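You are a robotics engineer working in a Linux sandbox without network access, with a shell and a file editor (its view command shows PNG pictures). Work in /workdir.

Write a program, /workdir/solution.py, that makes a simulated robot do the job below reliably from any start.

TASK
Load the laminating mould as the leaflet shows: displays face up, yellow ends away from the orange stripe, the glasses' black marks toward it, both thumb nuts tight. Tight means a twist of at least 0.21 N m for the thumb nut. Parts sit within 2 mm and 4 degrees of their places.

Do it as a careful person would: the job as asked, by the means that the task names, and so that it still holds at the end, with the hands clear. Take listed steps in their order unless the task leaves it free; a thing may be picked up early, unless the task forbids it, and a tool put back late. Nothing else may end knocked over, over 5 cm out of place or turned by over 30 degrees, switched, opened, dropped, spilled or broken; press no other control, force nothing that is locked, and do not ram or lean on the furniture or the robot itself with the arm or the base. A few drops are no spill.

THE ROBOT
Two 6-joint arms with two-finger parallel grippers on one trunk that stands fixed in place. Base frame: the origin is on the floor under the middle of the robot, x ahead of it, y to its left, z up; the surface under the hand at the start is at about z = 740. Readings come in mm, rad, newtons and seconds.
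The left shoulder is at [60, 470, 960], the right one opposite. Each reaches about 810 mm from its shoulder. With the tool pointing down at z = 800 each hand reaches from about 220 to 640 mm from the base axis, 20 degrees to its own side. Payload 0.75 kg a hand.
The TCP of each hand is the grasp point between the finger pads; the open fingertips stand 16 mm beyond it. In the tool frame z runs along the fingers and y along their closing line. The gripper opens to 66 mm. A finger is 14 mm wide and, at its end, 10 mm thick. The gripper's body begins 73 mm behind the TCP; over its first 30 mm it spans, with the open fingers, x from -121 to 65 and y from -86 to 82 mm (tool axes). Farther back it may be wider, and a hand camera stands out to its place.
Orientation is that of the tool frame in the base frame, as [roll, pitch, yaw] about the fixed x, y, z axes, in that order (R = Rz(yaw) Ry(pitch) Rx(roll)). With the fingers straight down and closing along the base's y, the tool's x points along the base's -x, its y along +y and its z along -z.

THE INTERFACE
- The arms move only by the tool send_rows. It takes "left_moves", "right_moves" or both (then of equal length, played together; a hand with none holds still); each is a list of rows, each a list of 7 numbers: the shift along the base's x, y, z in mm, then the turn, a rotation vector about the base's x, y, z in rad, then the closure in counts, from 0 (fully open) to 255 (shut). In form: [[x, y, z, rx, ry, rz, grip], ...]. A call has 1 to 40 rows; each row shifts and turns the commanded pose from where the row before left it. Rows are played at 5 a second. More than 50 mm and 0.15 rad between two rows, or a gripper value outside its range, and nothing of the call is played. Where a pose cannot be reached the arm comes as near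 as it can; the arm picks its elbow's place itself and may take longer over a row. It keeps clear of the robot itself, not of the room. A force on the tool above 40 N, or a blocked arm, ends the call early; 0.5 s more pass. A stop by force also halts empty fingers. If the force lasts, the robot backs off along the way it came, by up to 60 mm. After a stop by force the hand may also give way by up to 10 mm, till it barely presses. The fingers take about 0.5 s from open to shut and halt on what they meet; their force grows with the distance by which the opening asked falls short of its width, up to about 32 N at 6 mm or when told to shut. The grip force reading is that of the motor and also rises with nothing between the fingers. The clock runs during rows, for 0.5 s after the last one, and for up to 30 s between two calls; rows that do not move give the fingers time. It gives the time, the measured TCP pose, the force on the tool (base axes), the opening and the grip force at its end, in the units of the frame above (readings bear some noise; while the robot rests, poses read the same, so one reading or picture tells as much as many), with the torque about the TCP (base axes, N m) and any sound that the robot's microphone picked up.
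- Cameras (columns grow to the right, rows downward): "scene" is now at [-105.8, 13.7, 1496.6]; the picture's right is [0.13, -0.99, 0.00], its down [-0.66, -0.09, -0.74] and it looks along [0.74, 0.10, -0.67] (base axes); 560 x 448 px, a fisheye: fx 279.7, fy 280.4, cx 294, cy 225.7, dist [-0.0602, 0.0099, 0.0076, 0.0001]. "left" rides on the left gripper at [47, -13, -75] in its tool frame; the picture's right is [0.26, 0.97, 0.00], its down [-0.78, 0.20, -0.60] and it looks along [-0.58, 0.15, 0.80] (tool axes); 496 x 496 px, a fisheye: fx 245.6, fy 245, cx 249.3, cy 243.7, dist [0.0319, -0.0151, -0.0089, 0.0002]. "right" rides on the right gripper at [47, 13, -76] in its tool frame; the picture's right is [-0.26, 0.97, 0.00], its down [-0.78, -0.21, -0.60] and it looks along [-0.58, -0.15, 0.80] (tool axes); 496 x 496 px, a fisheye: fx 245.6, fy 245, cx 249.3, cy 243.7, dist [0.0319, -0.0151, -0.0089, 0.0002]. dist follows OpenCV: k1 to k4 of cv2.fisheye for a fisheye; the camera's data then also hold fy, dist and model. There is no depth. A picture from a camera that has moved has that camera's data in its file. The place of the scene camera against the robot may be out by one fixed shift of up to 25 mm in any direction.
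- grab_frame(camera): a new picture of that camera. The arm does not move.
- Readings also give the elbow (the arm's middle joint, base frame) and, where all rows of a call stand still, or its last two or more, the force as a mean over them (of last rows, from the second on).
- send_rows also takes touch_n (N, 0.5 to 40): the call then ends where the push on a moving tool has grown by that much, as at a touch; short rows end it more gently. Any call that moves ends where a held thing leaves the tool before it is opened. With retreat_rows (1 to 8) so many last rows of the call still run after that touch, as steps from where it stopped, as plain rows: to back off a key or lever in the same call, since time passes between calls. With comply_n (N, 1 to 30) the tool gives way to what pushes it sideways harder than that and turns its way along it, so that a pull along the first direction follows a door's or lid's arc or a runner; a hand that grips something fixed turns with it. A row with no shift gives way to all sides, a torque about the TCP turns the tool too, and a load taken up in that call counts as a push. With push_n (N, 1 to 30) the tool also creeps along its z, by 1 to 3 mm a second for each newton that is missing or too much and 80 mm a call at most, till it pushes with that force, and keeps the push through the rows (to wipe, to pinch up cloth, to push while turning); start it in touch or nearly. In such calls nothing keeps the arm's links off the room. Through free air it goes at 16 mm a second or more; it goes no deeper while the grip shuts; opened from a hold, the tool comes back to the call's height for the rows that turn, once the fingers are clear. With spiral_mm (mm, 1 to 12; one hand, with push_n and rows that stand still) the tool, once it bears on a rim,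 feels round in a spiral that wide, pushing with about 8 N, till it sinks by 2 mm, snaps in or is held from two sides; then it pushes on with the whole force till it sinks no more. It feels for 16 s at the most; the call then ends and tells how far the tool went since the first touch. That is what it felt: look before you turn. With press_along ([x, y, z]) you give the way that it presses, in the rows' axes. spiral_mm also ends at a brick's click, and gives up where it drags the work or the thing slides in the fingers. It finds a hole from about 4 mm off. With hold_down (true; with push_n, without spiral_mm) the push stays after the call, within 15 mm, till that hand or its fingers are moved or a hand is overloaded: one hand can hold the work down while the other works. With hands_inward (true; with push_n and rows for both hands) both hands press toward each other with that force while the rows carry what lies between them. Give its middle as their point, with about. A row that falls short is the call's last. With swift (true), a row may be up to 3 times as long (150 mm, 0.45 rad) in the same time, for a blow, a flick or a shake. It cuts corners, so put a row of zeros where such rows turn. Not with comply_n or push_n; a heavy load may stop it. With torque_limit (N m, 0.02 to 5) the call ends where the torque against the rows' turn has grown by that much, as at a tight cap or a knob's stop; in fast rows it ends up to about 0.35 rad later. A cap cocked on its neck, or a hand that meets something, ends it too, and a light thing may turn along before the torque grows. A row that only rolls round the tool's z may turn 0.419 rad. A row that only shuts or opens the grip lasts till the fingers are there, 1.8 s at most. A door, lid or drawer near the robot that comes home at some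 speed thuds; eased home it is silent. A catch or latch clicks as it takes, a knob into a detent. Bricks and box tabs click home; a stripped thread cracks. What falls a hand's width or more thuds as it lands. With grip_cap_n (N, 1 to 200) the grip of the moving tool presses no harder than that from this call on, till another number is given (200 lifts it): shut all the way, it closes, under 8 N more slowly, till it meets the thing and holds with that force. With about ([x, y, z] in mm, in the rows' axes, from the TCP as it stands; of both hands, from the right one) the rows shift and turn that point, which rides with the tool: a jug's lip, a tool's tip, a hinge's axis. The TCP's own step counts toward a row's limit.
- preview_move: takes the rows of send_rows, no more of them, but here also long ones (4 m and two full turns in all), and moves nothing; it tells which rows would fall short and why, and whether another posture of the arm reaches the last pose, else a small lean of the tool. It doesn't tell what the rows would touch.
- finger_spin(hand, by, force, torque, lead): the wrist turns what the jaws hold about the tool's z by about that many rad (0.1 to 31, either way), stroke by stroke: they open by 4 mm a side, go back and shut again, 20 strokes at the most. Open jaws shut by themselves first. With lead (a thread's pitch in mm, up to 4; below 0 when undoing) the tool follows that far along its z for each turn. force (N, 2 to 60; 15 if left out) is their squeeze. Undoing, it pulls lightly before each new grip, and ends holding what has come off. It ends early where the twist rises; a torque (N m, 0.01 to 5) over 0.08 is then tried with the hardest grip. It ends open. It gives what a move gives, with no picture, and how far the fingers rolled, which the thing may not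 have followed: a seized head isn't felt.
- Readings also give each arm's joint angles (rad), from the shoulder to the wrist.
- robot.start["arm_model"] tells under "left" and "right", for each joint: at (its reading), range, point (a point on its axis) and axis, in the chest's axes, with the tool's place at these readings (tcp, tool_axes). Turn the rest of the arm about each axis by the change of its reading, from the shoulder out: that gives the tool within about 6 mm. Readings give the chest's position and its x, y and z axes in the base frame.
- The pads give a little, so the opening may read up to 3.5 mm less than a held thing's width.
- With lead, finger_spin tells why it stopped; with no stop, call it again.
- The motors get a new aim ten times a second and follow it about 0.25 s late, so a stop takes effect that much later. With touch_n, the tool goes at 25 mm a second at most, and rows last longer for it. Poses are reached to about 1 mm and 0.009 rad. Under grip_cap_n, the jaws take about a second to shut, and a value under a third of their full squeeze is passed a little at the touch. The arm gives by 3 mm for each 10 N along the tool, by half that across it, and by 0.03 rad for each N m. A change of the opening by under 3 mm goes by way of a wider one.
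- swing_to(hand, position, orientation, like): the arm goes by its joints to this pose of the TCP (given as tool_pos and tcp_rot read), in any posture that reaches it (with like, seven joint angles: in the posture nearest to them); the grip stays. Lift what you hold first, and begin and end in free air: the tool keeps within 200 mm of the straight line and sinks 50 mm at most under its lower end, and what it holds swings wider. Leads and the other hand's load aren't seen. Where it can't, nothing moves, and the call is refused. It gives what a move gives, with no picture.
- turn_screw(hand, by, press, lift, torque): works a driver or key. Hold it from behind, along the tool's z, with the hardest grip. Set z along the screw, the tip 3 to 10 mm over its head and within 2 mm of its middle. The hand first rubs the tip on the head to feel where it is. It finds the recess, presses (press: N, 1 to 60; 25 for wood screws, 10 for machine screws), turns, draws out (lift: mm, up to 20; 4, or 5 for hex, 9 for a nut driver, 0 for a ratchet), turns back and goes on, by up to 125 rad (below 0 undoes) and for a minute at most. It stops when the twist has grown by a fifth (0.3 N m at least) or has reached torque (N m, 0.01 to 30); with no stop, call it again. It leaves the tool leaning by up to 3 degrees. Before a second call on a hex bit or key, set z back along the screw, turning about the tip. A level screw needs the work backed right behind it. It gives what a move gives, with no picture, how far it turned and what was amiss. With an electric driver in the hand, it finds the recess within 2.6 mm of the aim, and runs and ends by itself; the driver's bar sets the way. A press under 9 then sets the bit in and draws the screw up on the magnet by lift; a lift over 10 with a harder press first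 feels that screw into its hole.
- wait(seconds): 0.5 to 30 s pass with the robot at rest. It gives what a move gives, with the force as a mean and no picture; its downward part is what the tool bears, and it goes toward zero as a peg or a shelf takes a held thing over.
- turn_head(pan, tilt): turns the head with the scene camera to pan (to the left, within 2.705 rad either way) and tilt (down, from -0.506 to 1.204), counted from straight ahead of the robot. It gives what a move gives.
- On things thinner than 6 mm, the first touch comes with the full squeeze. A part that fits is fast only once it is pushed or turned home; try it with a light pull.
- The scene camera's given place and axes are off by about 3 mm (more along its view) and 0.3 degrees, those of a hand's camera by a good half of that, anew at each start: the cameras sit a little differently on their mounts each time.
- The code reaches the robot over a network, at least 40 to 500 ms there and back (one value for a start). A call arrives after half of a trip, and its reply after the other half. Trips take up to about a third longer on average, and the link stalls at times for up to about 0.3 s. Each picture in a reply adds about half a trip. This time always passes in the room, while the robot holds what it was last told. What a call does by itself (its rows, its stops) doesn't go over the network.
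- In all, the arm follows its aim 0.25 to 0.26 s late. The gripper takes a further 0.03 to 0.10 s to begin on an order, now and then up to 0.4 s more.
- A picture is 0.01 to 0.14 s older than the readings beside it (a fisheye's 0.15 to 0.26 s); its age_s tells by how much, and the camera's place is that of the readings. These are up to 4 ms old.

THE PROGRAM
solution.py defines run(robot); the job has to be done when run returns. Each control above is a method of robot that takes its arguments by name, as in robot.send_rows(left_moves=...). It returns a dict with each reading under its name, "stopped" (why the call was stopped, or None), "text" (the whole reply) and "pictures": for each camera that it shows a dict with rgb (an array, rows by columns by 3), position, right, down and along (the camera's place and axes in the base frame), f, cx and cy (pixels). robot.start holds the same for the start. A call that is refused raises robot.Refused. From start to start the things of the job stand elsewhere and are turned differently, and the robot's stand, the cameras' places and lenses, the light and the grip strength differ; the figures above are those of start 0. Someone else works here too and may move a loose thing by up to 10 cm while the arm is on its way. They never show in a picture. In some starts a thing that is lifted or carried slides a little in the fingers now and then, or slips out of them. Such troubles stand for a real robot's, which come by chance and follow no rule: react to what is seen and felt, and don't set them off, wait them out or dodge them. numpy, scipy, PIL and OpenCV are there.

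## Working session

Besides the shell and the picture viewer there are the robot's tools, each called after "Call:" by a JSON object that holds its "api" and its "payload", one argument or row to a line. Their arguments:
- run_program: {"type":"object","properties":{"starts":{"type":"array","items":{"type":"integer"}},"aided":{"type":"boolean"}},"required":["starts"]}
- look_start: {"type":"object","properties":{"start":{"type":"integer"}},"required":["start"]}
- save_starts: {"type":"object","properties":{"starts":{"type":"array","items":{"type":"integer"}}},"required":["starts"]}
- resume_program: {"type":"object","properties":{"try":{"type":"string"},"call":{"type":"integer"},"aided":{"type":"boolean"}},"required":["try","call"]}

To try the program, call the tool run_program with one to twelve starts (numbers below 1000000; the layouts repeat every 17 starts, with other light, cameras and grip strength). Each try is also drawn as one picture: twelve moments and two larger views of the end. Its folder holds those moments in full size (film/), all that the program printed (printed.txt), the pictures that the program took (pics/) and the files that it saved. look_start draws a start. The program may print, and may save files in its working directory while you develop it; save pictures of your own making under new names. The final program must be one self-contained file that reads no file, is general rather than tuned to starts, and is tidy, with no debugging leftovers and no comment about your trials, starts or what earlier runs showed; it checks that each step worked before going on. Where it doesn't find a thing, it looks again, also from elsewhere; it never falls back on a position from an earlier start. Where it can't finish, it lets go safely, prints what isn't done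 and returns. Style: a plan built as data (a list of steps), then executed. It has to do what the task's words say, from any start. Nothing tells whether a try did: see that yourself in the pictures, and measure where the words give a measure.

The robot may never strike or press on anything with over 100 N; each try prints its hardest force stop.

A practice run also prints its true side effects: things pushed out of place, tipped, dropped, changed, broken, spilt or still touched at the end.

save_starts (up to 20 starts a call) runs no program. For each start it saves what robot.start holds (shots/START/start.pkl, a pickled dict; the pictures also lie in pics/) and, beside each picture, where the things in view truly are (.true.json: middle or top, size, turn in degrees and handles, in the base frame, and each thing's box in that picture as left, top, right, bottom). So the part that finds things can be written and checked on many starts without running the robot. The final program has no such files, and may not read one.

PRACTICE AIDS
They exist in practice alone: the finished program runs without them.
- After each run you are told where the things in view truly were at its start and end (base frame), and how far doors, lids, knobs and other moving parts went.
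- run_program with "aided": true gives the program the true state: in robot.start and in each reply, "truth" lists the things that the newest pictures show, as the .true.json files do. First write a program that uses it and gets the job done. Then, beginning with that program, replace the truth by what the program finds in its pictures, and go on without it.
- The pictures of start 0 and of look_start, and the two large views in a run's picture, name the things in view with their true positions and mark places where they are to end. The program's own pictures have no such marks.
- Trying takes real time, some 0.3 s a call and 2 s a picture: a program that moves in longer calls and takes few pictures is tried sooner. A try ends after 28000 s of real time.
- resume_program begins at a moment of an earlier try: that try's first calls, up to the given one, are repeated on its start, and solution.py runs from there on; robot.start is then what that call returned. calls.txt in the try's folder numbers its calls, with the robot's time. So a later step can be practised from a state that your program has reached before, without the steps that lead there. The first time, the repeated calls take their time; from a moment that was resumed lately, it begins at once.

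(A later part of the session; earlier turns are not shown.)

```bash
cd /workdir && cat src/32_fingers.py src/35_fit.py src/40_linkage.py
```

```text
# ---------------------------------------------------------------- the gripper

# One finger in the tool frame, y counted outward from its half of the opening.
TIP_FRONT, TIP_BACK = np.array([9.3, 0.5, 18.1]), np.array([-0.7, 0.1, 17.0])
ROOT_BACK, RIDGE_FRONT = np.array([-26.2, 7.1, -53.6]), np.array([17.4, 20.8, -24.8])
FINGER_PARTS = [
    np.array([TIP_FRONT, TIP_BACK, TIP_FRONT + [0, 1, 0], TIP_BACK + [0, 1.5, 0], RIDGE_FRONT, ROOT_BACK,
              [18, 4, -25], [19, 26, -34], [19, 5, -54], [19, 28, -54], [-25, 28, -54], [-25, 7, -58]]),
    np.array([[19 + 10.5 * np.cos(a), y, -47 + 10.5 * np.sin(a)] for a in np.arange(12) * np.pi / 6 for y in (6, 28)]),
    np.array(list(itertools.product((-20, 19.5), (6.5, 31), (-73, -52))), float),
]


def on_finger(points, side, gap):
    return points * [1, side, 1] + [0, side * gap / 2, 0]


def mask_gripper(view, eye, gap):
    """Takes the gripper out of a hand camera's picture; eye is the camera's pose in the tool frame."""
    covered = np.zeros_like(view.clear)
    for part in FINGER_PARTS:
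        pairs = np.array(list(itertools.combinations(part, 2)))
        for side in (1, -1):
            cloud = pairs[:, :1] + np.linspace(0, 1, 7)[:, None] * (pairs[:, 1:] - pairs[:, :1])
            pixels = view.project(apply(inv(eye), on_finger(cloud.reshape(-1, 3), side, gap)))
            cv2.fillConvexPoly(covered, cv2.convexHull(np.rint(pixels).astype(np.int32)), 1)
    a = np.linspace(0.5, 1.5, 40) * np.pi
    rail = view.project(np.c_[np.cos(a), np.sin(a), np.full(40, 0.05)] @ eye[:3, :3])
    cv2.fillPoly(covered, [np.rint(np.r_[rail, rail[::-1] + [0, 900]]).astype(np.int32)], 1)
    view.clear[cv2.dilate(covered, np.ones((9, 9), np.uint8)) > 0] = 0


def finger_lines(gap):
    """The sharp edges of both fingers, as a shape in the tool frame."""
    marks = []
    for side in (1, -1):
        for a, b, t0, t1 in ((TIP_FRONT, TIP_BACK, 0.2, 0.8), (TIP_BACK, ROOT_BACK, 0.03, 0.9), (TIP_FRONT, RIDGE_FRONT, 0.05, 0.75)):
            ends = on_finger(np.array([a + t0 * (b - a), a + t1 * (b - a)]), side, gap)
            facing = unit(np.array([47, 0, -75]) - ends[0])
            marks.append((*ends, facing, facing, False, ANY))
    return Shape([Solid(rect(-1, 1, -1, 1), -300, -299, edges="")], marks, step=1.0)


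# ---------------------------------------------------------------- fitting a shape to a picture

class Edges:
    """The edge samples of a shape as they should appear, for its pose T in the camera's frame."""

    def __init__(self, view, shape, T, blockers=(), most=700):
        eye = inv(T)[:3, 3]
        i = shape.visible(eye)
        points = apply(T, shape.points[i])
        pixels = view.project(points)
        keep = view.shows(pixels)
        for body, place, margin in blockers:
            back = inv(place)
            keep[keep] = ~body.hides(back[:3, 3], apply(back, points[keep]), margin)
        pick = np.flatnonzero(keep)
        stride = max(1.0, len(pick) / most)
        pick = pick[(np.arange(int(len(pick) / stride)) * stride).astype(int)]
        self.index = i = i[pick]
        self.pixels, points = pixels[pick], points[pick]
        moved = np.stack([view.project(points + 0.01 * axis) - self.pixels for axis in T[:3, :3].T], 2) / 0.01
        self.flow = np.concatenate([moved, np.cross(shape.points[i][:, None], moved)], 2)
        along = np.einsum("nij,nj->ni", moved, shape.along[i])
        self.weight = np.minimum(norm(along) * shape.length[i] * stride, 8.0)
        self.along = unit(along)
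        self.inward = self.along[:, ::-1] * [1, -1]
        outward = np.einsum("nij,nj->ni", moved, shape.outward[i])
        self.inward *= np.where((outward * self.inward).sum(1) > 0, -1, 1)[:, None]
        self.J = np.einsum("ni,nij->nj", self.inward, self.flow)
        sight = eye - shape.points[i]
        outline = (sight * shape.n1[i]).sum(1) * (sight * shape.n2[i]).sum(1) < 0
        self.cue = np.where(outline | shape.marked[i], shape.cue[i], ANY)

    def find(self, view, reach):
        """Offset and strength of the likeliest edge of the picture across each sample."""
        s = np.arange(-reach - 0.75, reach + 0.76, 0.25)
        line = self.pixels[:, None] + s[:, None] * self.inward[:, None]
        profile = sum(view.sample(line + k * self.along[:, None]) for k in (-1, 0, 1)) / 3
        step, s = profile[:, 4:] - profile[:, :-4], s[3:-3]
        size = np.where(self.cue[:, None] == ANY, norm(step) / 1.73, np.einsum("nkc,nc->nk", step, MIXES[self.cue]))
        a, b, c = size[:, :-2], size[:, 1:-1], size[:, 2:]
        rank = np.where((b >= a) & (b > c) & (b > 1.5), np.sqrt(np.abs(b)) * np.exp(-(s / reach) ** 2), 0)
        best = np.arange(len(rank)), rank.argmax(1)
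        a, b, c = a[best], b[best], c[best]
        offset = s[best[1]] + 0.25 * np.clip(0.5 * (a - c) / np.minimum(a - 2 * b + c, -1e-6), -1, 1)
        return offset, np.where(rank[best] > 0, b * b / (b * b + 5.0 ** 2), 0)


@dataclass
class Fit:
    T: np.ndarray           # pose in the camera's frame
    info: np.ndarray        # inverse covariance that the picture alone gives
    share: float            # part of the expected edges that was found
    support: float          # their length in pixels
    cost: float             # squared distance from the prior, in standard deviations


def search(view, shape, T, cov, blockers, keep=3):
    """The few poses near T at which the shape's edges lie best on those of the picture."""
    e = Edges(view, shape, T, blockers, most=220)
    if len(e.index) < 8:
        return []
    random = np.random.default_rng(0)
    stiffness = e.J.T @ e.J / len(e.J)
    wander = np.sqrt(np.trace(stiffness @ cov))
    if wander < 1.0:
        return [T]
    prior = np.linalg.inv(cov)
    facing = np.rint(np.arctan2(e.inward[:, 1], e.inward[:, 0]) * 8 / np.pi).astype(int) % 16
    weight = e.weight / e.weight.sum() / 255
    flow = e.flow.astype(np.float32)
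    height, width = view.clear.shape

    def score(d, blur):
        d = d.astype(np.float32)
        x = np.clip(e.pixels[:, 0] + d @ flow[:, 0].T + 0.5, 0, width - 1).astype(int)
        y = np.clip(e.pixels[:, 1] + d @ flow[:, 1].T + 0.5, 0, height - 1).astype(int)
        total = -0.004 * ((d @ prior) * d).sum(1)
        for cue in np.unique(e.cue):
            k = e.cue == cue
            total += view.edge_maps(cue, blur)[facing[k], y[:, k], x[:, k]] @ weight[k]
        return total

    def distinct(d, blur, count):
        d = d[np.argsort(-score(d, blur))[:400]]
        chosen = []
        while len(d) and len(chosen) < count:
            chosen.append(d[0])
            d = d[(((d - d[0]) @ stiffness) * (d - d[0])).sum(1) > (0.6 * blur) ** 2]
        return np.array(chosen)

    blurs = [b for b in (5.0, 2.5, 1.3) if b < max(wander, 1.4)]
    d = random.standard_normal((int(np.clip(300 * wander, 600, 4000)), 6)) @ np.linalg.cholesky(cov).T * 1.2
    d[0] = 0
    for blur, count in zip(blurs, (24, 12, 8)[-len(blurs):]):
        d = distinct(d, blur, count)
        for size in (1.0, 0.7, 0.5, 0.35):
            steps = np.linalg.cholesky(np.linalg.inv(prior + 6 * stiffness / (size * 1.5 * blur) ** 2))
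            tries = d[:, None] + random.standard_normal((len(d), 40, 6)) @ steps.T
            tries[:, 0] = d
            d = tries[np.arange(len(d)), score(tries.reshape(-1, 6), blur).reshape(len(d), -1).argmax(1)]
    return [T @ nudge(x) for x in distinct(d, 1.3, keep)]


def refine(view, shape, T, start, cov, blockers):
    """Draws the pose from start onto the nearest edges; T and cov are the prior."""
    prior, now = np.linalg.inv(cov), start
    for reach in (4.0, 3.0, 2.0, 1.5):
        e = Edges(view, shape, now, blockers)
        if len(e.index) < 8:
            return None
        offset, strength = e.find(view, reach)
        trust = e.weight / (3.0 + e.weight.sum() / 150) / 0.3 ** 2
        d, back = np.zeros(6), between(now, T)
        for _ in range(4):
            close = 1 / (1 + ((offset - e.J @ d) / (0.3 * reach)) ** 2)
            w = strength * close * trust
            info = e.J.T @ (e.J * w[:, None])
            d = np.linalg.solve(info + prior, e.J.T @ (w * offset) + prior @ back)
        now = now @ nudge(d)
    found = (strength * np.exp(-((offset - e.J @ d) / 1.0) ** 2) * e.weight).sum()
    back = between(T, now)
    return Fit(now, info, found / e.weight.sum(), found, back @ prior @ back)


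def fit(view, shape, T, cov, blockers=()):
    """The best pose of the shape near T, or None where too little of it is in the picture."""
    fits = [refine(view, shape, T, start, cov, blockers) for start in search(view, shape, T, cov, blockers)]
    return max((f for f in fits if f), key=lambda f: f.share - 0.003 * f.cost, default=None)


# ---------------------------------------------------------------- the arms' geometry

def turns(axis, angles):
    """Rotation matrices about one base axis, for an array of angles."""
    i, j = (axis + 1) % 3, (axis + 2) % 3
    R = np.zeros(np.shape(angles) + (3, 3))
    R[..., axis, axis] = 1
    R[..., i, i] = R[..., j, j] = np.cos(angles)
    R[..., j, i] = np.sin(angles)
    R[..., i, j] = -R[..., j, i]
    return R


def poses(R, p):
    T = np.zeros(np.shape(R)[:-2] + (4, 4))
    T[..., :3, :3], T[..., :3, 3], T[..., 3, 3] = R, p, 1
    return T


class Linkage:
    """Waist, shoulder, elbow and a wrist whose three axes meet. Works on arrays of postures."""

    def __init__(self, model, chest):
        self.used = [i for i, (low, high) in enumerate(model["range"]) if high > low]
        self.low, self.high = np.array(model["range"])[self.used].T
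        _, shoulder, elbow, _, wrist, _ = np.array(model["point"])[self.used]
        self.shoulder = shoulder + chest
        self.upper, self.fore, self.hand = norm(elbow - shoulder), norm(wrist - elbow), norm(model["tcp"] - wrist)
        self.signs = np.where([1, 0, 0, 1, 0, 1], -np.sign(model["axis"][0][2]), 1)
        q = self.angles(model["at"])
        heading = rot((0, 0, q[0])) @ (elbow - shoulder)
        self.crook = np.arctan2(heading[0], heading[2]) - q[1]

    def angles(self, readings):
        """The readings, counted alike for both arms."""
        return np.array(readings)[self.used] * self.signs

    def chain(self, q):
        """The tool's pose, and a point on each joint's axis with that axis."""
        q = np.moveaxis(q, -1, 0)
        waist = turns(2, -q[0])
        fore = waist @ turns(1, q[1] + q[2])
        rolled = fore @ turns(2, -q[3])
        R = rolled @ turns(1, q[4]) @ turns(2, -q[5])
        elbow = self.shoulder + self.upper * (waist @ turns(1, q[1] + self.crook))[..., 2]
        wrist = elbow + self.fore * fore[..., 2]
        shoulder = np.broadcast_to(self.shoulder, wrist.shape)
        points = np.stack([shoulder, shoulder, elbow, wrist, wrist, wrist], -2)
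        axes = np.stack([-waist[..., 2], waist[..., 1], waist[..., 1], -fore[..., 2], rolled[..., 1], -R[..., 2]], -2)
        return poses(R, wrist + self.hand * R[..., 2]), points, axes

    def tool(self, q):
        return self.chain(q)[0]

    def jacobian(self, q):
        """How the tool is nudged, in its own frame, by each joint."""
        T, points, axes = self.chain(q)
        return np.r_[T[:3, :3].T @ np.cross(axes, T[:3, 3] - points).T, T[:3, :3].T @ axes.T]

    def weight(self, q):
        """Roughly the torque (N m) of the arm's own weight on each joint."""
        T, points, axes = self.chain(q)
        shoulder, elbow, wrist = points[..., 1, :], points[..., 2, :], points[..., 3, :]
        masses = ((2, (shoulder + elbow) / 2, 0.8), (3, (elbow + wrist) / 2, 0.7), (6, wrist + 90 * T[..., :3, 2], 0.8))
        torque = np.zeros(np.shape(q))
        for joints, centre, kg in masses:
            moment = np.cross(centre[..., None, :] - points, [0, 0, -0.00981 * kg])
            torque[..., :joints] += (moment * axes).sum(-1)[..., :joints]
        return torque

    def solve(self, T):
        """Joint angles for tool poses, with the elbow up and the wrist bent down."""
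        d = T[..., :3, 3] - self.hand * T[..., :3, 2] - self.shoulder
        span = norm(d)
        bend = np.arccos(np.clip((span ** 2 - self.upper ** 2 - self.fore ** 2) / (2 * self.upper * self.fore), -1, 1))
        lift = np.arctan2(self.fore * np.sin(bend), self.upper + self.fore * np.cos(bend))
        upper = np.arctan2(norm(d[..., :2]), d[..., 2]) - lift
        waist = -np.arctan2(d[..., 1], d[..., 0])
        W = np.swapaxes(turns(2, -waist) @ turns(1, upper + bend), -1, -2) @ T[..., :3, :3]
        return np.stack([waist, upper - self.crook, bend + self.crook, -np.arctan2(W[..., 1, 2], W[..., 0, 2]),
                         np.arccos(np.clip(W[..., 2, 2], -1, 1)), -np.arctan2(W[..., 2, 1], -W[..., 2, 0])], -1)

    def room(self, q):
        """How far (rad) a posture stays from the joints' ends, the straight elbow and the straight wrist."""
        low = np.maximum(self.low + 0.03, [-2, -2, self.crook + 0.15, -2.2, 0.2, -4])
        high = np.minimum(self.high - [0.03, 0.012, 0.3, 0.03, 0.05, 0.03], [2, 4, 4, 2.2, 4, 4])
        return np.minimum(q - low, high - q).min(-1)
```

```bash
cd /workdir && cat src/45_belief.py src/50_arm.py dev/e2.py dev/rec.py dev/build.py
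```

```text
# ---------------------------------------------------------------- what is known, and how well

class Belief:
    """One Gaussian over the errors of the arms and cameras and the poses of the things."""

    def __init__(self):
        self.cov = np.zeros((0, 0))
        self.members = []

    def enrol(self, member, cov):
        member.slot = np.arange(len(cov)) + len(self.cov)
        self.cov = np.pad(self.cov, (0, len(cov)))
        self.members.append(member)
        self.reset(member.slot, cov)

    def reset(self, slot, cov):
        self.cov[slot] = self.cov[:, slot] = 0
        self.loosen(slot, cov)

    def loosen(self, slot, cov):
        self.cov[np.ix_(slot, slot)] += cov

    def step(self, frame, local, slot=None):
        """A frame within a frame. Each is a pose, and how the errors nudge it."""
        J = adjoint(inv(local)) @ frame[1]
        if slot is not None:
            J[:, slot] += np.eye(6)
        return frame[0] @ local, J

    def base(self):
        return np.eye(4), np.zeros((6, len(self.cov)))

    def relative(self, outer, inner):
        """The pose of one frame in another, how the errors nudge it, and its covariance."""
        (A, Ja), (B, Jb) = outer(), inner()
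        T = inv(A) @ B
        H = Jb - adjoint(inv(T)) @ Ja
        return T, H, H @ self.cov @ H.T + spread(0.02, 0.005)

    def learn(self, outer, inner, T, info):
        """Takes in a fit: T is the pose found under this belief, info what the picture added."""
        for _ in range(3):
            now, H, cov = self.relative(outer, inner)
            change = self.cov @ H.T @ np.linalg.solve(cov, between(now, T))
            for member in self.members:
                member.correct(change[member.slot])
        link = self.cov @ H.T
        self.cov -= link @ np.linalg.solve(np.eye(6) + info @ cov, info) @ link.T
        self.cov = (self.cov + self.cov.T) / 2

# ---------------------------------------------------------------- driving an arm

class Servo:
    """Learns how far the command has to lead the joints, for their sag and their friction."""

    def __init__(self, linkage, q):
        self.linkage = linkage
        self.sag = -np.array([0, 3.2, 3.0, 12.0, 10.0, 0]) / 1000
        self.band = np.array([5.5, 11.5, 6.5, 2.2, 1.7, 5.5]) / 1000
        self.aim = self.command(q, 0)
        self.cov = np.diag(np.r_[np.zeros(6), 0.3 * self.sag, 0.25 * self.band] ** 2)
        self.doubt(4.0)

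    def doubt(self, mm):
        self.cov[:6, :6] += spread(mm, mm / 7)

    def command(self, q, ways):
        """The pose to ask for, so that the joints get to q, each moving its way (-1, 0 or 1)."""
        c = np.clip(q + self.sag * self.linkage.weight(q) + self.band * ways, self.linkage.low, self.linkage.high - 0.004)
        return self.linkage.tool(c)

    def learn(self, aim, q, ways):
        """Compares the joints with the command that led them there."""
        weight, c = self.linkage.weight(q), self.linkage.solve(aim)
        axes = np.eye(6)
        axes[:3, :3] = aim[:3, :3].T
        H = np.c_[-np.linalg.solve(self.linkage.jacobian(c), axes), np.diag(weight), np.diag(ways)]
        miss = c - q - self.sag * weight - self.band * ways
        noise = np.diag(np.where(ways == 0, self.band + 0.001, 0.0015) ** 2)
        if miss @ np.linalg.solve(H @ self.cov @ H.T + noise, miss) > 20:
            self.doubt(3.0)
        gain = self.cov @ H.T @ np.linalg.inv(H @ self.cov @ H.T + noise)
        self.cov -= gain @ H @ self.cov
        d = gain @ miss
        self.aim = pose(self.aim[:3, :3] @ rot(d[3:6]), self.aim[:3, 3] + d[:3])
        self.sag, self.band = self.sag + d[6:12], np.maximum(self.band + d[12:], 0.001)


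class Arm:
    """One arm with its hand and camera. Poses are true ones, postures are readings."""

    PLAY = np.diag((np.array([0.8, 0.8, 1.0, 1.5, 1.5, 1.5]) / 1000) ** 2)

    def __init__(self, robot, hand, belief):
        self.robot, self.hand, self.belief = robot, hand, belief
        start = robot.start
        self.linkage = Linkage(start["arm_model"][hand], np.round(np.array(start["chest position"]), -1))
        self.read(start)
        self.servo = Servo(self.linkage, self.q)
        self.grip, self.load = 0, None
        self.eye = inv(self.linkage.tool(self.q)) @ View(start["pictures"][hand]).T
        # The errors: each joint's offset, its play just now, its give under the arm's weight; the camera's mount.
        self.error = np.zeros((3, 6))
        deviations = np.r_[[0.02, 0.02, 0.02, 0.04, 0.04, 0.04], np.zeros(6), [0, 0.001, 0.001, 0.01, 0.01, 0], [1.8, 1.8, 2.5], [0.005] * 3]
        belief.enrol(self, np.diag(deviations ** 2))
        belief.reset(self.slot[6:12], self.PLAY)

    def correct(self, d):
        self.error += d[:18].reshape(3, 6)
        self.eye = self.eye @ nudge(d[18:])

    def read(self, reply):
        self.q = self.linkage.angles(reply[self.hand + "_joint angles"])
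        self.gap = reply[self.hand + "_finger_gap"]
        self.reply = reply

    def bias(self, q):
        return self.error[0] + self.error[2] * self.linkage.weight(q)

    def pose_at(self, q):
        return self.linkage.tool(q + self.bias(q))

    def solve(self, T):
        q = self.linkage.solve(T)
        return q - self.bias(q)

    def frame(self):
        q = self.q + self.bias(self.q) + self.error[1]
        J, joints = np.zeros((6, len(self.belief.cov))), self.linkage.jacobian(q)
        J[:, self.slot[:18]] = np.c_[joints, joints, joints * self.linkage.weight(q)]
        return self.linkage.tool(q), J

    def camera(self):
        return self.belief.step(self.frame(), self.eye, self.slot[18:])

    @property
    def T(self):
        return self.frame()[0]

    def picture(self):
        view = View(self.robot.grab_frame(camera=self.hand)["pictures"][self.hand])
        mask_gripper(view, self.eye, self.gap)
        return view

    def send(self, aims, grips, **options):
        """Plays commanded poses. Tells whether all of them were played."""
        rows = []
        for aim, grip in zip(aims, grips):
            step = np.r_[aim[:3, 3] - self.servo.aim[:3, 3], rotvec(aim[:3, :3] @ self.servo.aim[:3, :3].T)]
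            parts = int(max(norm(step[:3]) / 49, norm(step[3:]) / 0.148)) + 1
            rows += [[*(step / parts).tolist(), int(grip)]] * parts
            self.servo.aim, self.grip = aim, grip
        for first in range(0, len(rows), 40):
            self.take(self.robot.send_rows(**{self.hand + "_moves": rows[first:first + 40]}, **options))
            if self.reply["stopped"] or "out of reach" in self.reply["text"]:
                self.lose_aim()
                return False
        return True

    def take(self, reply):
        before = self.q
        self.read(reply)
        moved = np.flatnonzero(np.abs(self.q - before) > 0.002)
        self.error[1, moved] = 0
        self.belief.reset(self.slot[6 + moved], self.PLAY[np.ix_(moved, moved)])
        self.servo.doubt(min(1.5, 0.2 + 3 * np.abs(self.q - before).max()))

    def lose_aim(self):
        self.servo.aim = self.linkage.tool(self.q)
        self.servo.doubt(6.0)

    def follow(self, path, pace, free=True):
        """Moves through the postures, at pace mm a row at the most and gently at both ends."""
        path = np.vstack([self.q, path])
        tools = self.linkage.tool(path)
        steps = np.maximum(norm(np.diff(tools[:, :3, 3], axis=0)), 330 * norm(np.diff(tools[:, :3, :3], axis=0)).max(1))
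        run = np.r_[0, np.cumsum(steps + 1e-6)]
        marks, stride = [0.0], 0.0
        while marks[-1] < run[-1]:
            stride = min(pace, 2.2 * stride + 6, 0.6 * (run[-1] - marks[-1]) + 1.5)
            marks.append(marks[-1] + stride)
        path = np.array([np.interp(marks, run, joint) for joint in path.T]).T
        recent = path[1:] - path[np.maximum(np.arange(len(path) - 1) - 2, 0)]
        ahead = path[np.minimum(np.arange(1, len(path)) + 2, len(path) - 1)] - path[:-1]
        ways = np.where(np.abs(ahead) > 0.004, np.sign(ahead), np.sign(recent) * (np.abs(recent) > 0.0012))
        aims = list(self.servo.command(path[1:], ways))
        lead = aims[-1]
        aims += [lead, self.servo.command(path[-1], 0)] if free else [lead]
        before = self.q
        played = self.send(aims, [self.grip] * len(aims))
        if played and free:
            self.servo.learn(lead, self.q, ways[-1] * (np.abs(self.q - before) > 0.001))
        return played

    def line(self, T):
        """Postures along the straight way to a pose."""
        start = self.pose_at(self.q)
        d = between(start, T)
        count = int(max(norm(d[:3]) / 5, norm(d[3:]) / 0.03)) + 1
        return self.solve(np.array([start @ nudge(d * (k + 1) / count) for k in range(count)]))

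    def settle(self, T, within=0.8, tries=3):
        """Brings the tool to a pose close by. Gives how far off it stays (mm, a turn counted at 60 mm)."""
        for attempt in range(tries + 1):
            d = between(self.T, T)
            off = np.hypot(norm(d[:3]), 60 * norm(d[3:]))
            if off < within or attempt == tries:
                return off
            self.follow(self.line(T) - self.error[1], 12)

    def jaws(self, gap, rows=2, **options):
        grip = round(255 * (1 - np.clip(gap / OPEN, 0, 1)))
        self.send([self.servo.aim] * rows, [grip] * rows, **options)

class Obj:
    def __init__(s,b,T,cov,shape): s.T=T; s.b=b; s.shape=shape; b.enrol(s,cov)
    def correct(s,d): s.T=s.T@nudge(d)
    def frame(s): return s.b.step(s.b.base(),s.T,s.slot)
def truth(reply,name): return [t for t in reply['truth'] if t['name']==name]
def observe(b,arm,o,v):
    T,H,cov=b.relative(arm.camera,o.frame); f=fit(v,o.shape,T,cov)
    if f: note('fit',arm.hand,'share',f.share,'sup',f.support,'cost',f.cost,between(T,f.T)*[1,1,1,57,57,57])
    if f and f.share>0.45 and f.support>200: b.learn(arm.camera,o.frame,f.T,f.info)
def eye_fit(b,arm,v):
    T,H,cov=b.relative(arm.camera,arm.frame); f=fit(v,finger_lines(arm.gap),T,cov)
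    b.learn(arm.camera,arm.frame,f.T,np.linalg.solve(np.eye(6)+f.info@spread(0.3,0.3),f.info))
def goq(arm,q):
    arm.follow(arm.q+(q-arm.q)*np.linspace(0,1,30)[1:,None],45)
def P(x,y,z,yaw=0,pit=0,roll=0): return pose(rot([0,0,yaw])@rot([0,pit,0])@rot([roll,0,0])@DOWN,[x,y,z])
def setup(robot):
    b=Belief(); arms=[Arm(robot,h,b) for h in HANDS]
    t=truth(robot.start,'laminating mould')[0]
    m=Obj(b,flat(*t['centre'][:2],TABLE,np.radians(t['yaw'])),spread([8,8,0.1],[0.03,0.03,2]),MOULD)
    for a in arms:
        eye_fit(b,a,View(robot.start['pictures'][a.hand])); a.sg=np.sign(a.linkage.shoulder[1]); a.home=a.solve(P(270,a.sg*600,1020,a.sg*0.5)); goq(a,a.home)
    return b,arms,m
def calibrate(b,a,m):
    c=m.T[:3,3]; az=np.arctan2(*(c-a.linkage.shoulder)[1::-1]); u=np.array([np.cos(az),np.sin(az),0])
    d=min(norm((c-a.linkage.shoulder)[:2]),560)
    for back,z,spin,pit,roll in ((20,930,0,0,0),(30,880,1.4,0,0.3),(70,880,2.7,-0.4,0),(30,870,-1.4,0,-0.3),(20,850,-2.7,-0.2,0.3),(20,850,0,0.3,0)):
        p=a.linkage.shoulder+u*(d-back); T=P(p[0],p[1],z,az,pit,roll)@flat(0,0,0,spin); q=a.solve(T)
        if a.linkage.room(q)<0: note('skip'); continue
        goq(a,q); note('arrive',between(T,a.T)*[1,1,1,57,57,57]); observe(b,a,m,a.picture())
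    note(a.error[0]*1000,a.error[2]*1000)
def run(robot):
    b,arms,m=setup(robot)
    robot.grab_frame(camera='scene')
    for a in arms:
        calibrate(b,a,m)
        T=P(420,a.sg*200,880); goq(a,a.solve(T))
        for d in ((0,0,-25),(1.5,0,0),(0,-1.5,0),(0,0,25),(-3,2,1)):
            T=shift(*d)@T; a.follow(a.line(T),12); e=between(T,a.T); n=len(REC.log); note('step',e*[1,1,1,57,57,57],'settled',a.settle(T),len(REC.log)-n)
        for r,az,z,spin,pit in ((560,0.1,930,2.8,-0.35),(600,-0.25,930,2.8,-0.45),(640,-0.55,930,-2.8,-0.55),(660,-0.8,930,2.8,-0.55),(480,-0.1,940,0,0),(540,-0.4,940,0,0),(560,-0.7,920,0,0),(400,-0.5,940,1.5,0)):
            az*=a.sg; T=P(60+r*np.cos(az),a.sg*470+r*np.sin(az),z,az,pit)@flat(0,0,0,spin*a.sg); q=a.solve(T)
            if a.linkage.room(q)<0: note('skip',q); continue
            if abs(q[5]-a.q[5])>3: goq(a,a.solve(P(400,a.sg*300,980)))
            goq(a,q); v=a.picture(); observe(b,a,m,v); REC.log[-1][2]['cam']=a.camera()[0]; REC.log[-1][2]['eye']=a.eye; REC.log[-1][2]['gap']=a.gap
        note(a.error[0]*1000,a.error[2]*1000,a.servo.sag*1000,a.servo.band*1000,m.T[:3,3],np.degrees(yaw_of(m.T)))
        goq(a,a.home)

import pickle as _pickle, time as _time, traceback as _tb
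class _Rec:
    def __init__(s,robot): s.robot=robot; s.start=robot.start; s.Refused=robot.Refused; s.log=[('start',{},robot.start)]
    def __getattr__(s,name):
        def call(**kw):
            r=getattr(s.robot,name)(**kw); s.log.append((name,kw,r)); return r
        return call
_run=run
_notes=open('notes.txt','w')
REC=None
def note(*a):
    _notes.write('[%d] '%(len(REC.log)-1)+' '.join(np.array2string(x,precision=2,suppress_small=True,max_line_width=200) if isinstance(x,np.ndarray) else '%.2f'%x if isinstance(x,float) else str(x) for x in a)+'\n'); _notes.flush()
def run(robot):
    global REC
    REC=_Rec(robot)
    try: _run(REC)
    except Exception: print(_tb.format_exc()[-900:])
    finally: _pickle.dump(REC.log,open('log.pkl','wb'))
import glob,sys
parts=[open(f).read() for f in sorted(glob.glob('/workdir/src/[0-8]*.py'))]
open('/workdir/dev/lib.py','w').write(''.join(parts))
if len(sys.argv)>1:
    open('/workdir/solution.py','w').write(''.join(parts)+''.join(open(f).read() for f in sys.argv[1:]))
```

```bash
cd /workdir && cat dev/u.py dev/ba.py dev/sv.py dev/replay.py dev/reach.py dev/t12.py; cat shots/0/pics/*scene.true.json | head -c 5000
```

```text
import numpy as np, cv2, pickle
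np.set_printoptions(precision=3, suppress=True, linewidth=200)
def load(run):
    import glob
    return pickle.load(open(glob.glob(f'/workdir/runs/{run}*/log.pkl')[0],'rb'))
def frames(log):
    out=[]; last=None
    for r in log:
        if 'time' in r: last=r
        for c,p in r['pictures'].items():
            out.append(dict(cam=c,pic=p,read=last,truth=r.get('truth')))
    return out
def sheet(ims,cols,name,scale=1,flip=False,labels=None):
    ims=[np.ascontiguousarray(im[::-1,::-1] if flip else im) for im in ims]
    if scale!=1: ims=[cv2.resize(im,None,fx=scale,fy=scale,interpolation=cv2.INTER_CUBIC if scale>1 else cv2.INTER_AREA) for im in ims]
    H=max(i.shape[0] for i in ims); W=max(i.shape[1] for i in ims)
    rows=(len(ims)+cols-1)//cols
    o=np.zeros((rows*H,cols*W,3),np.uint8)
    for k,im in enumerate(ims):
        if im.ndim==2: im=np.dstack([im]*3)
        y,x=(k//cols)*H,(k%cols)*W
        o[y:y+im.shape[0],x:x+im.shape[1]]=im
        if labels is not None: cv2.putText(o,str(labels[k]),(x+3,y+16),0,0.55,(255,255,0),1,cv2.LINE_AA)
    cv2.imwrite('/workdir/pics/'+name+'.png',o[:,:,::-1])
from u import *
from lib import *
def darkmask(v):
    d=(cv2.GaussianBlur(v.rgb,(0,0),1.5).max(2)<105).astype(np.uint8)
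    d=cv2.morphologyEx(d,cv2.MORPH_OPEN,np.ones((7,7),np.uint8))
    n,lab=cv2.connectedComponents(d); keep=np.isin(lab,[lab[490,250],lab[2,2],lab[2,-2],lab[-2,2],lab[300,10],lab[350,485]])&(d>0)
    v.clear[cv2.dilate(keep.astype(np.uint8),np.ones((9,9),np.uint8))>0]=0
def match(v,S,T,R,occ=(),minresp=3):
    """T: object in camera"""
    eye=inv(T)[:3,3]; i=S.visible(eye)
    for O,TO in occ:
        i=i[~O.hides(inv(TO)[:3,3],apply(inv(TO)@T,S.points[i]),0)]
    P=apply(T,S.points[i]); u=v.project(P); t=v.project(P+0.1*S.along[i]@T[:3,:3].T)-u
    ok=v.shows(u)&(norm(t)>0.03); i,u,t=i[ok],u[ok],unit(t[ok])
    if len(i)<3: return i,u,u,np.zeros(len(i))
    n=np.c_[-t[:,1],t[:,0]]
    s=np.arange(-R-0.5,R+0.51,0.25)
    prof=sum(v.sample(u[:,None]+s[None,:,None]*n[:,None]+k*t[:,None]) for k in (-1,0,1))/3
    g=norm(prof[:,4:]-prof[:,:-4])/1.73; s=s[2:-2]
    pk=np.zeros_like(g,bool); pk[:,1:-1]=(g[:,1:-1]>=g[:,:-2])&(g[:,1:-1]>g[:,2:])
    sc=np.where(pk,g*np.exp(-0.5*(s/(0.7*R))**2),0); k=np.clip(sc.argmax(1),1,len(s)-2); r=np.arange(len(i))
    a,b,c=g[r,k-1],g[r,k],g[r,k+1]
    off=s[k]+0.25*np.clip(0.5*(a-c)/np.minimum(a-2*b+c,-1e-6),-1,1)
    w=np.where((sc.max(1)>0)&(b>minresp),b/(b+10),0)
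    return i,u+off[:,None]*n,n,w
def bundle(views,Ts,make,par,free,radii,step=2.0,occ=None,fixT=False,priorT=None,verbose=True):
    """make(par)->(solids,marks)"""
    par=dict(par); Ts=[T.copy() for T in Ts]
    for R in radii:
        S=Shape(*make(par),step=step)
        M=[match(v,S,T,R,occ(k,T) if occ else ()) for k,(v,T) in enumerate(zip(views,Ts))]
        for it in range(3):
            S0=Shape(*make(par),counts=S.counts); dS=[]
            for f in free:
                p=dict(par); p[f]+=0.02; dS.append((Shape(*make(p),counts=S.counts).points-S0.points)/0.02)
            nf=len(free); N=nf+6*len(views); H=np.eye(N)*1e-6; H[:nf,:nf]+=np.eye(nf)*0.5; b=np.zeros(N); rs=[]
            for k,(v,T,(i,tg,n,w)) in enumerate(zip(views,Ts,M)):
                if len(i)<3: rs.append(0); continue
                P=S0.points[i]; u=v.project(apply(T,P)); r=((tg-u)*n).sum(1)
                G=np.stack([((v.project(apply(T,P+0.01*e))-u)*n).sum(1)/0.01 for e in np.eye(3)],1)
                J=np.c_[np.array([(G*d[i]).sum(1) for d in dS]).reshape(nf,len(i)).T,G,np.cross(P,G)]
                ww=w/(1+(r/max(0.35,R/5))**2); idx=np.r_[np.arange(nf),nf+6*k+np.arange(6)]
                H[np.ix_(idx,idx)]+=J.T@(J*ww[:,None]); b[idx]+=J.T@(r*ww); rs.append(np.median(abs(r[w>0])))
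                j=idx[nf:]; H[j,j]+=(1e9 if fixT else 1)*np.r_[[0.01]*3,[50]*3]
            d=np.linalg.solve(H,b)
            for f,x in zip(free,d): par[f]+=x
            Ts=[T@nudge(d[nf+6*k:nf+6*k+6]) for k,T in enumerate(Ts)]
    if verbose:
        sd=np.sqrt(np.diag(np.linalg.inv(H)))*0.5
        print({f:'%.2f(%.2f)'%(par[f],s) for f,s in zip(free,sd)}); print(np.round(rs,2))
    return Ts,par
def overlay(v,items,scale=2,crop=None,cols=((255,0,255),(0,255,0),(0,160,255),(255,128,0),(255,0,0),(0,0,255))):
    im=cv2.resize(v.rgb,None,fx=scale,fy=scale,interpolation=cv2.INTER_CUBIC); us=[]
    for k,(S,T) in enumerate(items):
        i=S.visible(inv(T)[:3,3]); u=v.project(apply(T,S.points[i])); u=u[v.shows(u)]; us.append(u)
        for x,y in np.rint((u+0.5)*scale-0.5).astype(int): im[max(y,0):y+1+(scale>2),max(x,0):x+1+(scale>2)]=cols[k%len(cols)]
    if crop:
        c=(us[0].min(0)+us[0].max(0))/2 if len(us[0]) else np.array([248,248]); c=np.clip(c,crop/2,496-crop/2)
        x,y=((c-crop/2)*scale).astype(int); im=im[y:y+int(crop*scale),x:x+int(crop*scale)]
    return im
def ortho(v,T,x0,x1,y0,y1,z,res):
    X,Y=np.meshgrid(np.arange(x0,x1,res),np.arange(y1,y0,-res))
    u=v.project(apply(T,np.dstack([X,Y,X*0+z])))
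    return cv2.remap(v.rgb,u.astype(np.float32),None,cv2.INTER_CUBIC)
def grid(im,x0,x1,y0,y1,res,d=10):
    im=im.copy()
    for x in np.arange(np.ceil(x0/d)*d,x1,d):
        for y in np.arange(np.ceil(y0/d)*d,y1,d):
            cv2.circle(im,(int(round((x-x0)/res)),int(round((y1-y)/res))),2 if x%50==0 and y%50==0 else 1,(255,0,0) if x%50==0 or y%50==0 else (0,200,0),-1)
    return im
from kin import tool as rtool
def hand_views(log,skip=3):
    """views with finger masks, calibrated eye per camera from the start picture"""
    F=frames(log); eye={}
    for f in F[:3]:
        if f['cam']=='scene': continue
        v=View(f['pic']); E=inv(rtool(f['read'],f['cam']))@v.T; A=adjoint(E)
        g=fit(v,finger_lines(66),inv(E),A@spread([1.5,1.5,2.5],0.2)@A.T); eye[f['cam']]=inv(g.T)
    out=[]
    for f in F[skip:]:
        v=View(f['pic']); v.fr=f; v.cam=f['cam']
        if v.cam!='scene': v.eye=eye[v.cam]; mask_gripper(v,v.eye,f['read'][v.cam+'_finger_gap'])
        out.append(v)
    return out
from ba import *
def views(run):
    L=pickle.load(open(f'/workdir/runs/{run}/log.pkl','rb')); out=[]
    for name,kw,r in L:
        if name=='grab_frame':
            v=View(r['pictures'][kw['camera']]); v.cam=kw['camera']; v.truth=r.get('truth')
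            if 'cam' in r: v.T=r['cam']; mask_gripper(v,r['eye'],r['gap']); out.append(v)
            elif v.cam=='scene': out.append(v)
    return out
def top(v,z=751,res=1.0,box=(250,800,-500,600)):
    X,Y=np.meshgrid(np.arange(box[1],box[0],-res),np.arange(box[3],box[2],-res),indexing='ij')
    u=v.project(apply(inv(v.T),np.dstack([X,Y,X*0+z]))); im=cv2.remap(v.rgb,u.astype(np.float32),None,cv2.INTER_CUBIC); im[~v.shows(u)]//=4
    return im
"""usage: from replay import *; S=load_solution(path); S['_run'](Replay(run))"""
import pickle,glob,numpy as np
class End(BaseException): pass
class Replay:
    Refused=type('Refused',(Exception,),{})
    def __init__(s,run,stop=None,strict=True):
        s.full=pickle.load(open(f'/workdir/runs/{run}/log.pkl','rb')); s.start=s.full[0][2]; s.log=s.full[:1]; s.stop=stop or len(s.full); s.strict=strict
    def __getattr__(s,name):
        def call(**kw):
            n=len(s.log)
            if n>=s.stop: raise End()
            e=s.full[n]
            if s.strict and (e[0]!=name or set(kw)!=set(e[1])): print('diverged at',n,name,list(kw),e[0],list(e[1])); raise End()
            s.log.append(e); return e[2]
        return call
def fmt(a): return ' '.join(np.array2string(x,precision=2,suppress_small=True,max_line_width=200) if isinstance(x,np.ndarray) else '%.2f'%x if isinstance(x,float) else str(x) for x in a)
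def program(run,path=None,stop=None,quiet=True):
    src=open(path or f'/workdir/runs/{run}/solution.py').read().split('\nimport pickle as _pickle')[0]
    import types,sys
    M=types.ModuleType('sol'); sys.modules['sol']=M; G=M.__dict__; exec(compile(src,'sol','exec'),G); R=Replay(run,stop); G['REC']=R
    G['note']=(lambda *a:None) if quiet else (lambda *a:print('[%d]'%(len(R.log)-1),fmt(a)))
    return G,R
from u import *; from kin import *
import json
def things(i):
    seen={}
    for c in ['scene','left','right']:
        for t in json.load(open(f'/workdir/shots/{i}/pics/000_{c}.true.json'))['things']:
            seen[(t['name'],tuple(t['centre']))]=t
    return [seen[k] for k in sorted(seen)]
SH={'L':np.array([60,470.]),'R':np.array([60,-470.])}
def minlean(p,z,ydir,sh):
    # lean about the closing line ydir (horizontal)
    for a in np.radians(np.arange(0,66,2.5)):
        for s in (1,-1):
            x=np.array([-ydir[1],ydir[0]])*s
            w=p-216*np.sin(a)*x; wz=z+216*np.cos(a)-960
            r=np.linalg.norm(w-sh)
            d=np.hypot(r,wz)
            if d>603: continue
            a1=np.arctan2(r,wz)-np.arccos((306**2+d*d-300**2)/(2*306*d))
            if a1<1.41: return int(round(np.degrees(a)))
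    return 99
if __name__=='__main__':
  for i in range(17):
    out=[]
    for t in things(i):
        n=t['name']; c=np.array(t['centre'][:2]); a=np.radians(t['yaw']); X=np.array([np.cos(a),np.sin(a)]); Y=np.array([-X[1],X[0]])
        if n in('bare display','cover glass','silicone pad'):
            b=min((minlean(c+o*Y,t['centre'][2]-3,X,sh),abs(o),k) for k,sh in SH.items() for o in (-45,0,45))
            b0=min((minlean(c,t['centre'][2]-3,X,sh),k) for k,sh in SH.items())
            out.append(f"{n.split()[1][:3]}:{b0[1]}{b0[0]}/{b[2]}{b[0]}")
        elif n=='end guide':
            b=min((minlean(c,748,Y,sh),k) for k,sh in SH.items()); out.append(f"g:{b[1]}{b[0]}")
        elif n=='thumb nut':
            b=min((minlean(c,745,np.array([-(c-sh)[1],(c-sh)[0]])/np.linalg.norm(c-sh),sh),k) for k,sh in SH.items()); out.append(f"n:{b[1]}{b[0]}")
        elif n=='laminating mould':
            s='M['
            for x,y in ((-45,72),(-45,-72),(45,72),(45,-72),(-45,0),(45,0),(0,0),(-103,0),(103,0)):
                p=c+x*X+y*Y; s+=' %d/%d'%tuple(np.linalg.norm(p-SH[k]) for k in 'LR')
            m=s+']'
    print(i,' '.join(out)); print('    ',m)
from sv import *
V=views('007_start1')[1:]; V5=views('007_start5')[1:]
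def go(items,make,par,fixed,radii,sp,minsup=150,crop=170):
    S=Shape(*make(par),step=1.5); VV=[];Ts=[]
    for vs,W in items:
        for v in vs:
            T=inv(v.T)@W
            if norm(T[:3,3])>330: continue
            f=fit(v,S,T,sp); v.maps={}
            if f and f.share>0.45 and f.support>minsup: VV.append(v); Ts.append(f.T); print('%.2f'%f.share,end=' ')
    Ts,par=bundle(VV,Ts,make,par,[k for k in par if k not in fixed],radii,step=1.5)
    S=Shape(*make(par),step=1.5); o=np.argsort([norm(T[:3,3]) for T in Ts])
    return [overlay(VV[i],[(S,Ts[i])],3,crop) for i in o[:4]]
r=np.radians; sp=spread([4,4,1],[1,1,2])
def pad(p): return [Solid(rounded(p['X'],p['Y'],p['r']),0,p['h'],edges='rim foot',cue=RED)],[]
ims=go([(V,flat(537,432,751,r(161)))],pad,dict(X=29,Y=63,r=6,h=4),('Y',),[3,2,2,1.5],sp)
def disp(p): return [Solid(rounded(29,63,p['r']),0,2,edges='')],drawn(rounded(p['X'],p['Y'],p['r']-.8),2,DARK)+drawn(rect(-p['tx'],p['tx'],p['t0'],p['t1']),2,YELLOW)+drawn(disc(0,p['dy'],p['dr'],8),2,LIGHT)
for s in (0,180): 
    try: ims+=go([(V,flat(533,211,752.5,r(-27+s))),(V5,flat(602,-218,751,r(78+s)))],disp,dict(X=28.3,Y=62.3,r=6,tx=15,t0=-62,t1=-55,dy=53,dr=2.2),('Y',),[3,2,2,1.5],sp)[:2]
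    except Exception as e: print(e)
def glass(p): return [Solid(rounded(p['X'],p['Y'],p['r']),0,1,edges='rim',cue=LIGHT)],drawn(rect(-p['wx'],p['wx'],p['w0'],p['w1']),1,DARK)+drawn(rect(-p['mx'],p['mx'],p['m0'],p['m1']),1,DARK)
W=flat(634,354,748.5,r(-68))
ims+=go([(V,W@pose(rot([-r(6),0,0]))),(V5,flat(622,-157,755,r(34)))],glass,dict(X=29,Y=63,r=6,wx=26,w0=-52,w1=52,mx=6,m0=56,m1=58.5),('Y',),[3,2,2,1.5],spread([4,4,2],[5,5,2]))
def rest(p):
    s=[Solid(rect(-p['X'],p['X'],-p['Y'],p['Y']),0,p['h'],cue=BLUE,edges='top')]
    for k in np.arange(6)-2.5: s.append(Solid(rect(k*p['p']-p['w'],k*p['p']+p['w'],-p['l'],p['l']),p['h'],11))
    return s,[]
par=dict(X=258,Y=55,h=3,p=88.5,w=16.5,l=45); S=Shape(*rest(par)); VV=[];Ts=[]
for vs,W in ((V,flat(563,250,740,-np.pi/2)),(V5,flat(585,12,740,r(-90.5)))):
    for v in vs:
        f=fit(v,S,inv(v.T)@W,spread([8,8,1],[.2,.2,2])); v.maps={}
        if f and f.share>0.25 and f.support>400: VV.append(v); Ts.append(f.T); print('%.2f'%f.share,(v.T@f.T)[:3,3].round(),end=' ')
Ts,par=bundle(VV,Ts,rest,par,list(par),[3,2,2,1.5],fixT=True)
sheet(ims,4,'a')
{"time_s": 0.0, "things": [{"name": "laminating mould", "centre": [376.0, -47.0, 766.0], "size": [240.0, 170.0, 53.0], "yaw": -79.0, "tilt": 0, "foot_top_z": [740.0, 793.0], "box": [295, 274, 381, 327]}, {"name": "end guide", "centre": [288.0, -279.0, 751.0], "size": [74.0, 28.0, 22.0], "yaw": -94.0, "tilt": 0, "foot_top_z": [740.0, 762.0], "box": [395, 317, 422, 336]}, {"name": "end guide", "centre": [416.0, -260.0, 751.0], "size": [74.0, 28.0, 22.0], "yaw": -114.0, "tilt": 0, "foot_top_z": [740.0, 762.0], "box": [387, 283, 411, 303]}, {"name": "end guide", "centre": [576.0, -377.0, 751.0], "size": [74.0, 28.0, 22.0], "yaw": -120.0, "tilt": 0, "foot_top_z": [740.0, 762.0], "box": [413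, 250, 433, 268]}, {"name": "end guide", "centre": [499.0, -323.0, 751.0], "size": [74.0, 28.0, 22.0], "yaw": -90.0, "tilt": 0, "foot_top_z": [740.0, 762.0], "box": [402, 268, 425, 281]}, {"name": "silicone pad", "centre": [604.0, 303.0, 751.0], "size": [58.0, 126.0, 4.0], "yaw": -115.0, "tilt": 17, "foot_top_z": [740.0, 761.0], "box": [229, 227, 259, 250]}, {"name": "silicone pad", "centre": [612.0, 212.0, 752.0], "size": [58.0, 126.0, 4.0], "yaw": -115.0, "tilt": 9, "foot_top_z": [740.0, 764.0], "box": [252, 231, 283, 250]}, {"name": "bare display", "centre": [563.0, 95.0, 752.0], "size": [58.0, 126.0, 2.0], "yaw": -92.0, "tilt": 0, "foot_top_z": [751.0, 753.0], "box": [287, 238, 308, 266]}, {"name": "bare display", "centre": [581.0, -25.0, 752.0], "size": [58.0, 126.0, 2.0], "yaw": -74.0, "tilt": 0, "foot_top_z": [751.0, 753.0], "box": [324, 238, 344, 265]}, {"name": "cover glass", "centre": [651.0, -118.0, 747.0], "size": [58.0, 126.0, 1.0], "yaw": 155.0, "tilt": 8, "foot_top_z": [740.0, 755.0], "box": [338, 231, 373, 250]}, {"name": "cover glass", "centre": [600.0, -134.0, 753.0], "size": [58.0, 126.0, 1.0], "yaw": 36.0, "tilt": 8, "foot_top_z": [744.0, 762.0], "box": [344, 240, 378, 259]}, {"name": "press plate", "centre": [400.0, 230.0, 759.0], "size": [236.0, 124.0, 38.0], "yaw": 80.0, "tilt": 0, "foot_top_z": [740.0, 778.0], "box": [209, 261, 291, 310]}, {"name": "thumb nut", "centre": [424.0, -377.0, 748.0], "size": [30.0, 30.0, 16.0], "yaw": 51.0, "tilt": 0, "foot_top_z": [740.0, 756.0], "box": [425, 287, 434, 297]}, {"name": "thumb nut", "centre": [559.0, -283.0, 748.0], "size": [30.0, 30.0, 16.0], "yaw": -41.0, "tilt": 0, "foot_top_z": [740.0, 756.0], "box": [396, 256, 406, 265]}, {"name": "zoom camera", "centre": [505.0, -465.0, 744.0], "size": [12.0, 12.0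, 7.0], "yaw": -90.0, "tilt": 0, "foot_top_z": [740.0, 747.0]}, {"name": "main board", "centre": [435.0, -505.0, 743.0], "size": [32.0, 26.0, 6.0], "yaw": -90.0, "tilt": 0, "foot_top_z": [740.0, 745.0], "box": [453, 287, 464, 296]}]}
```

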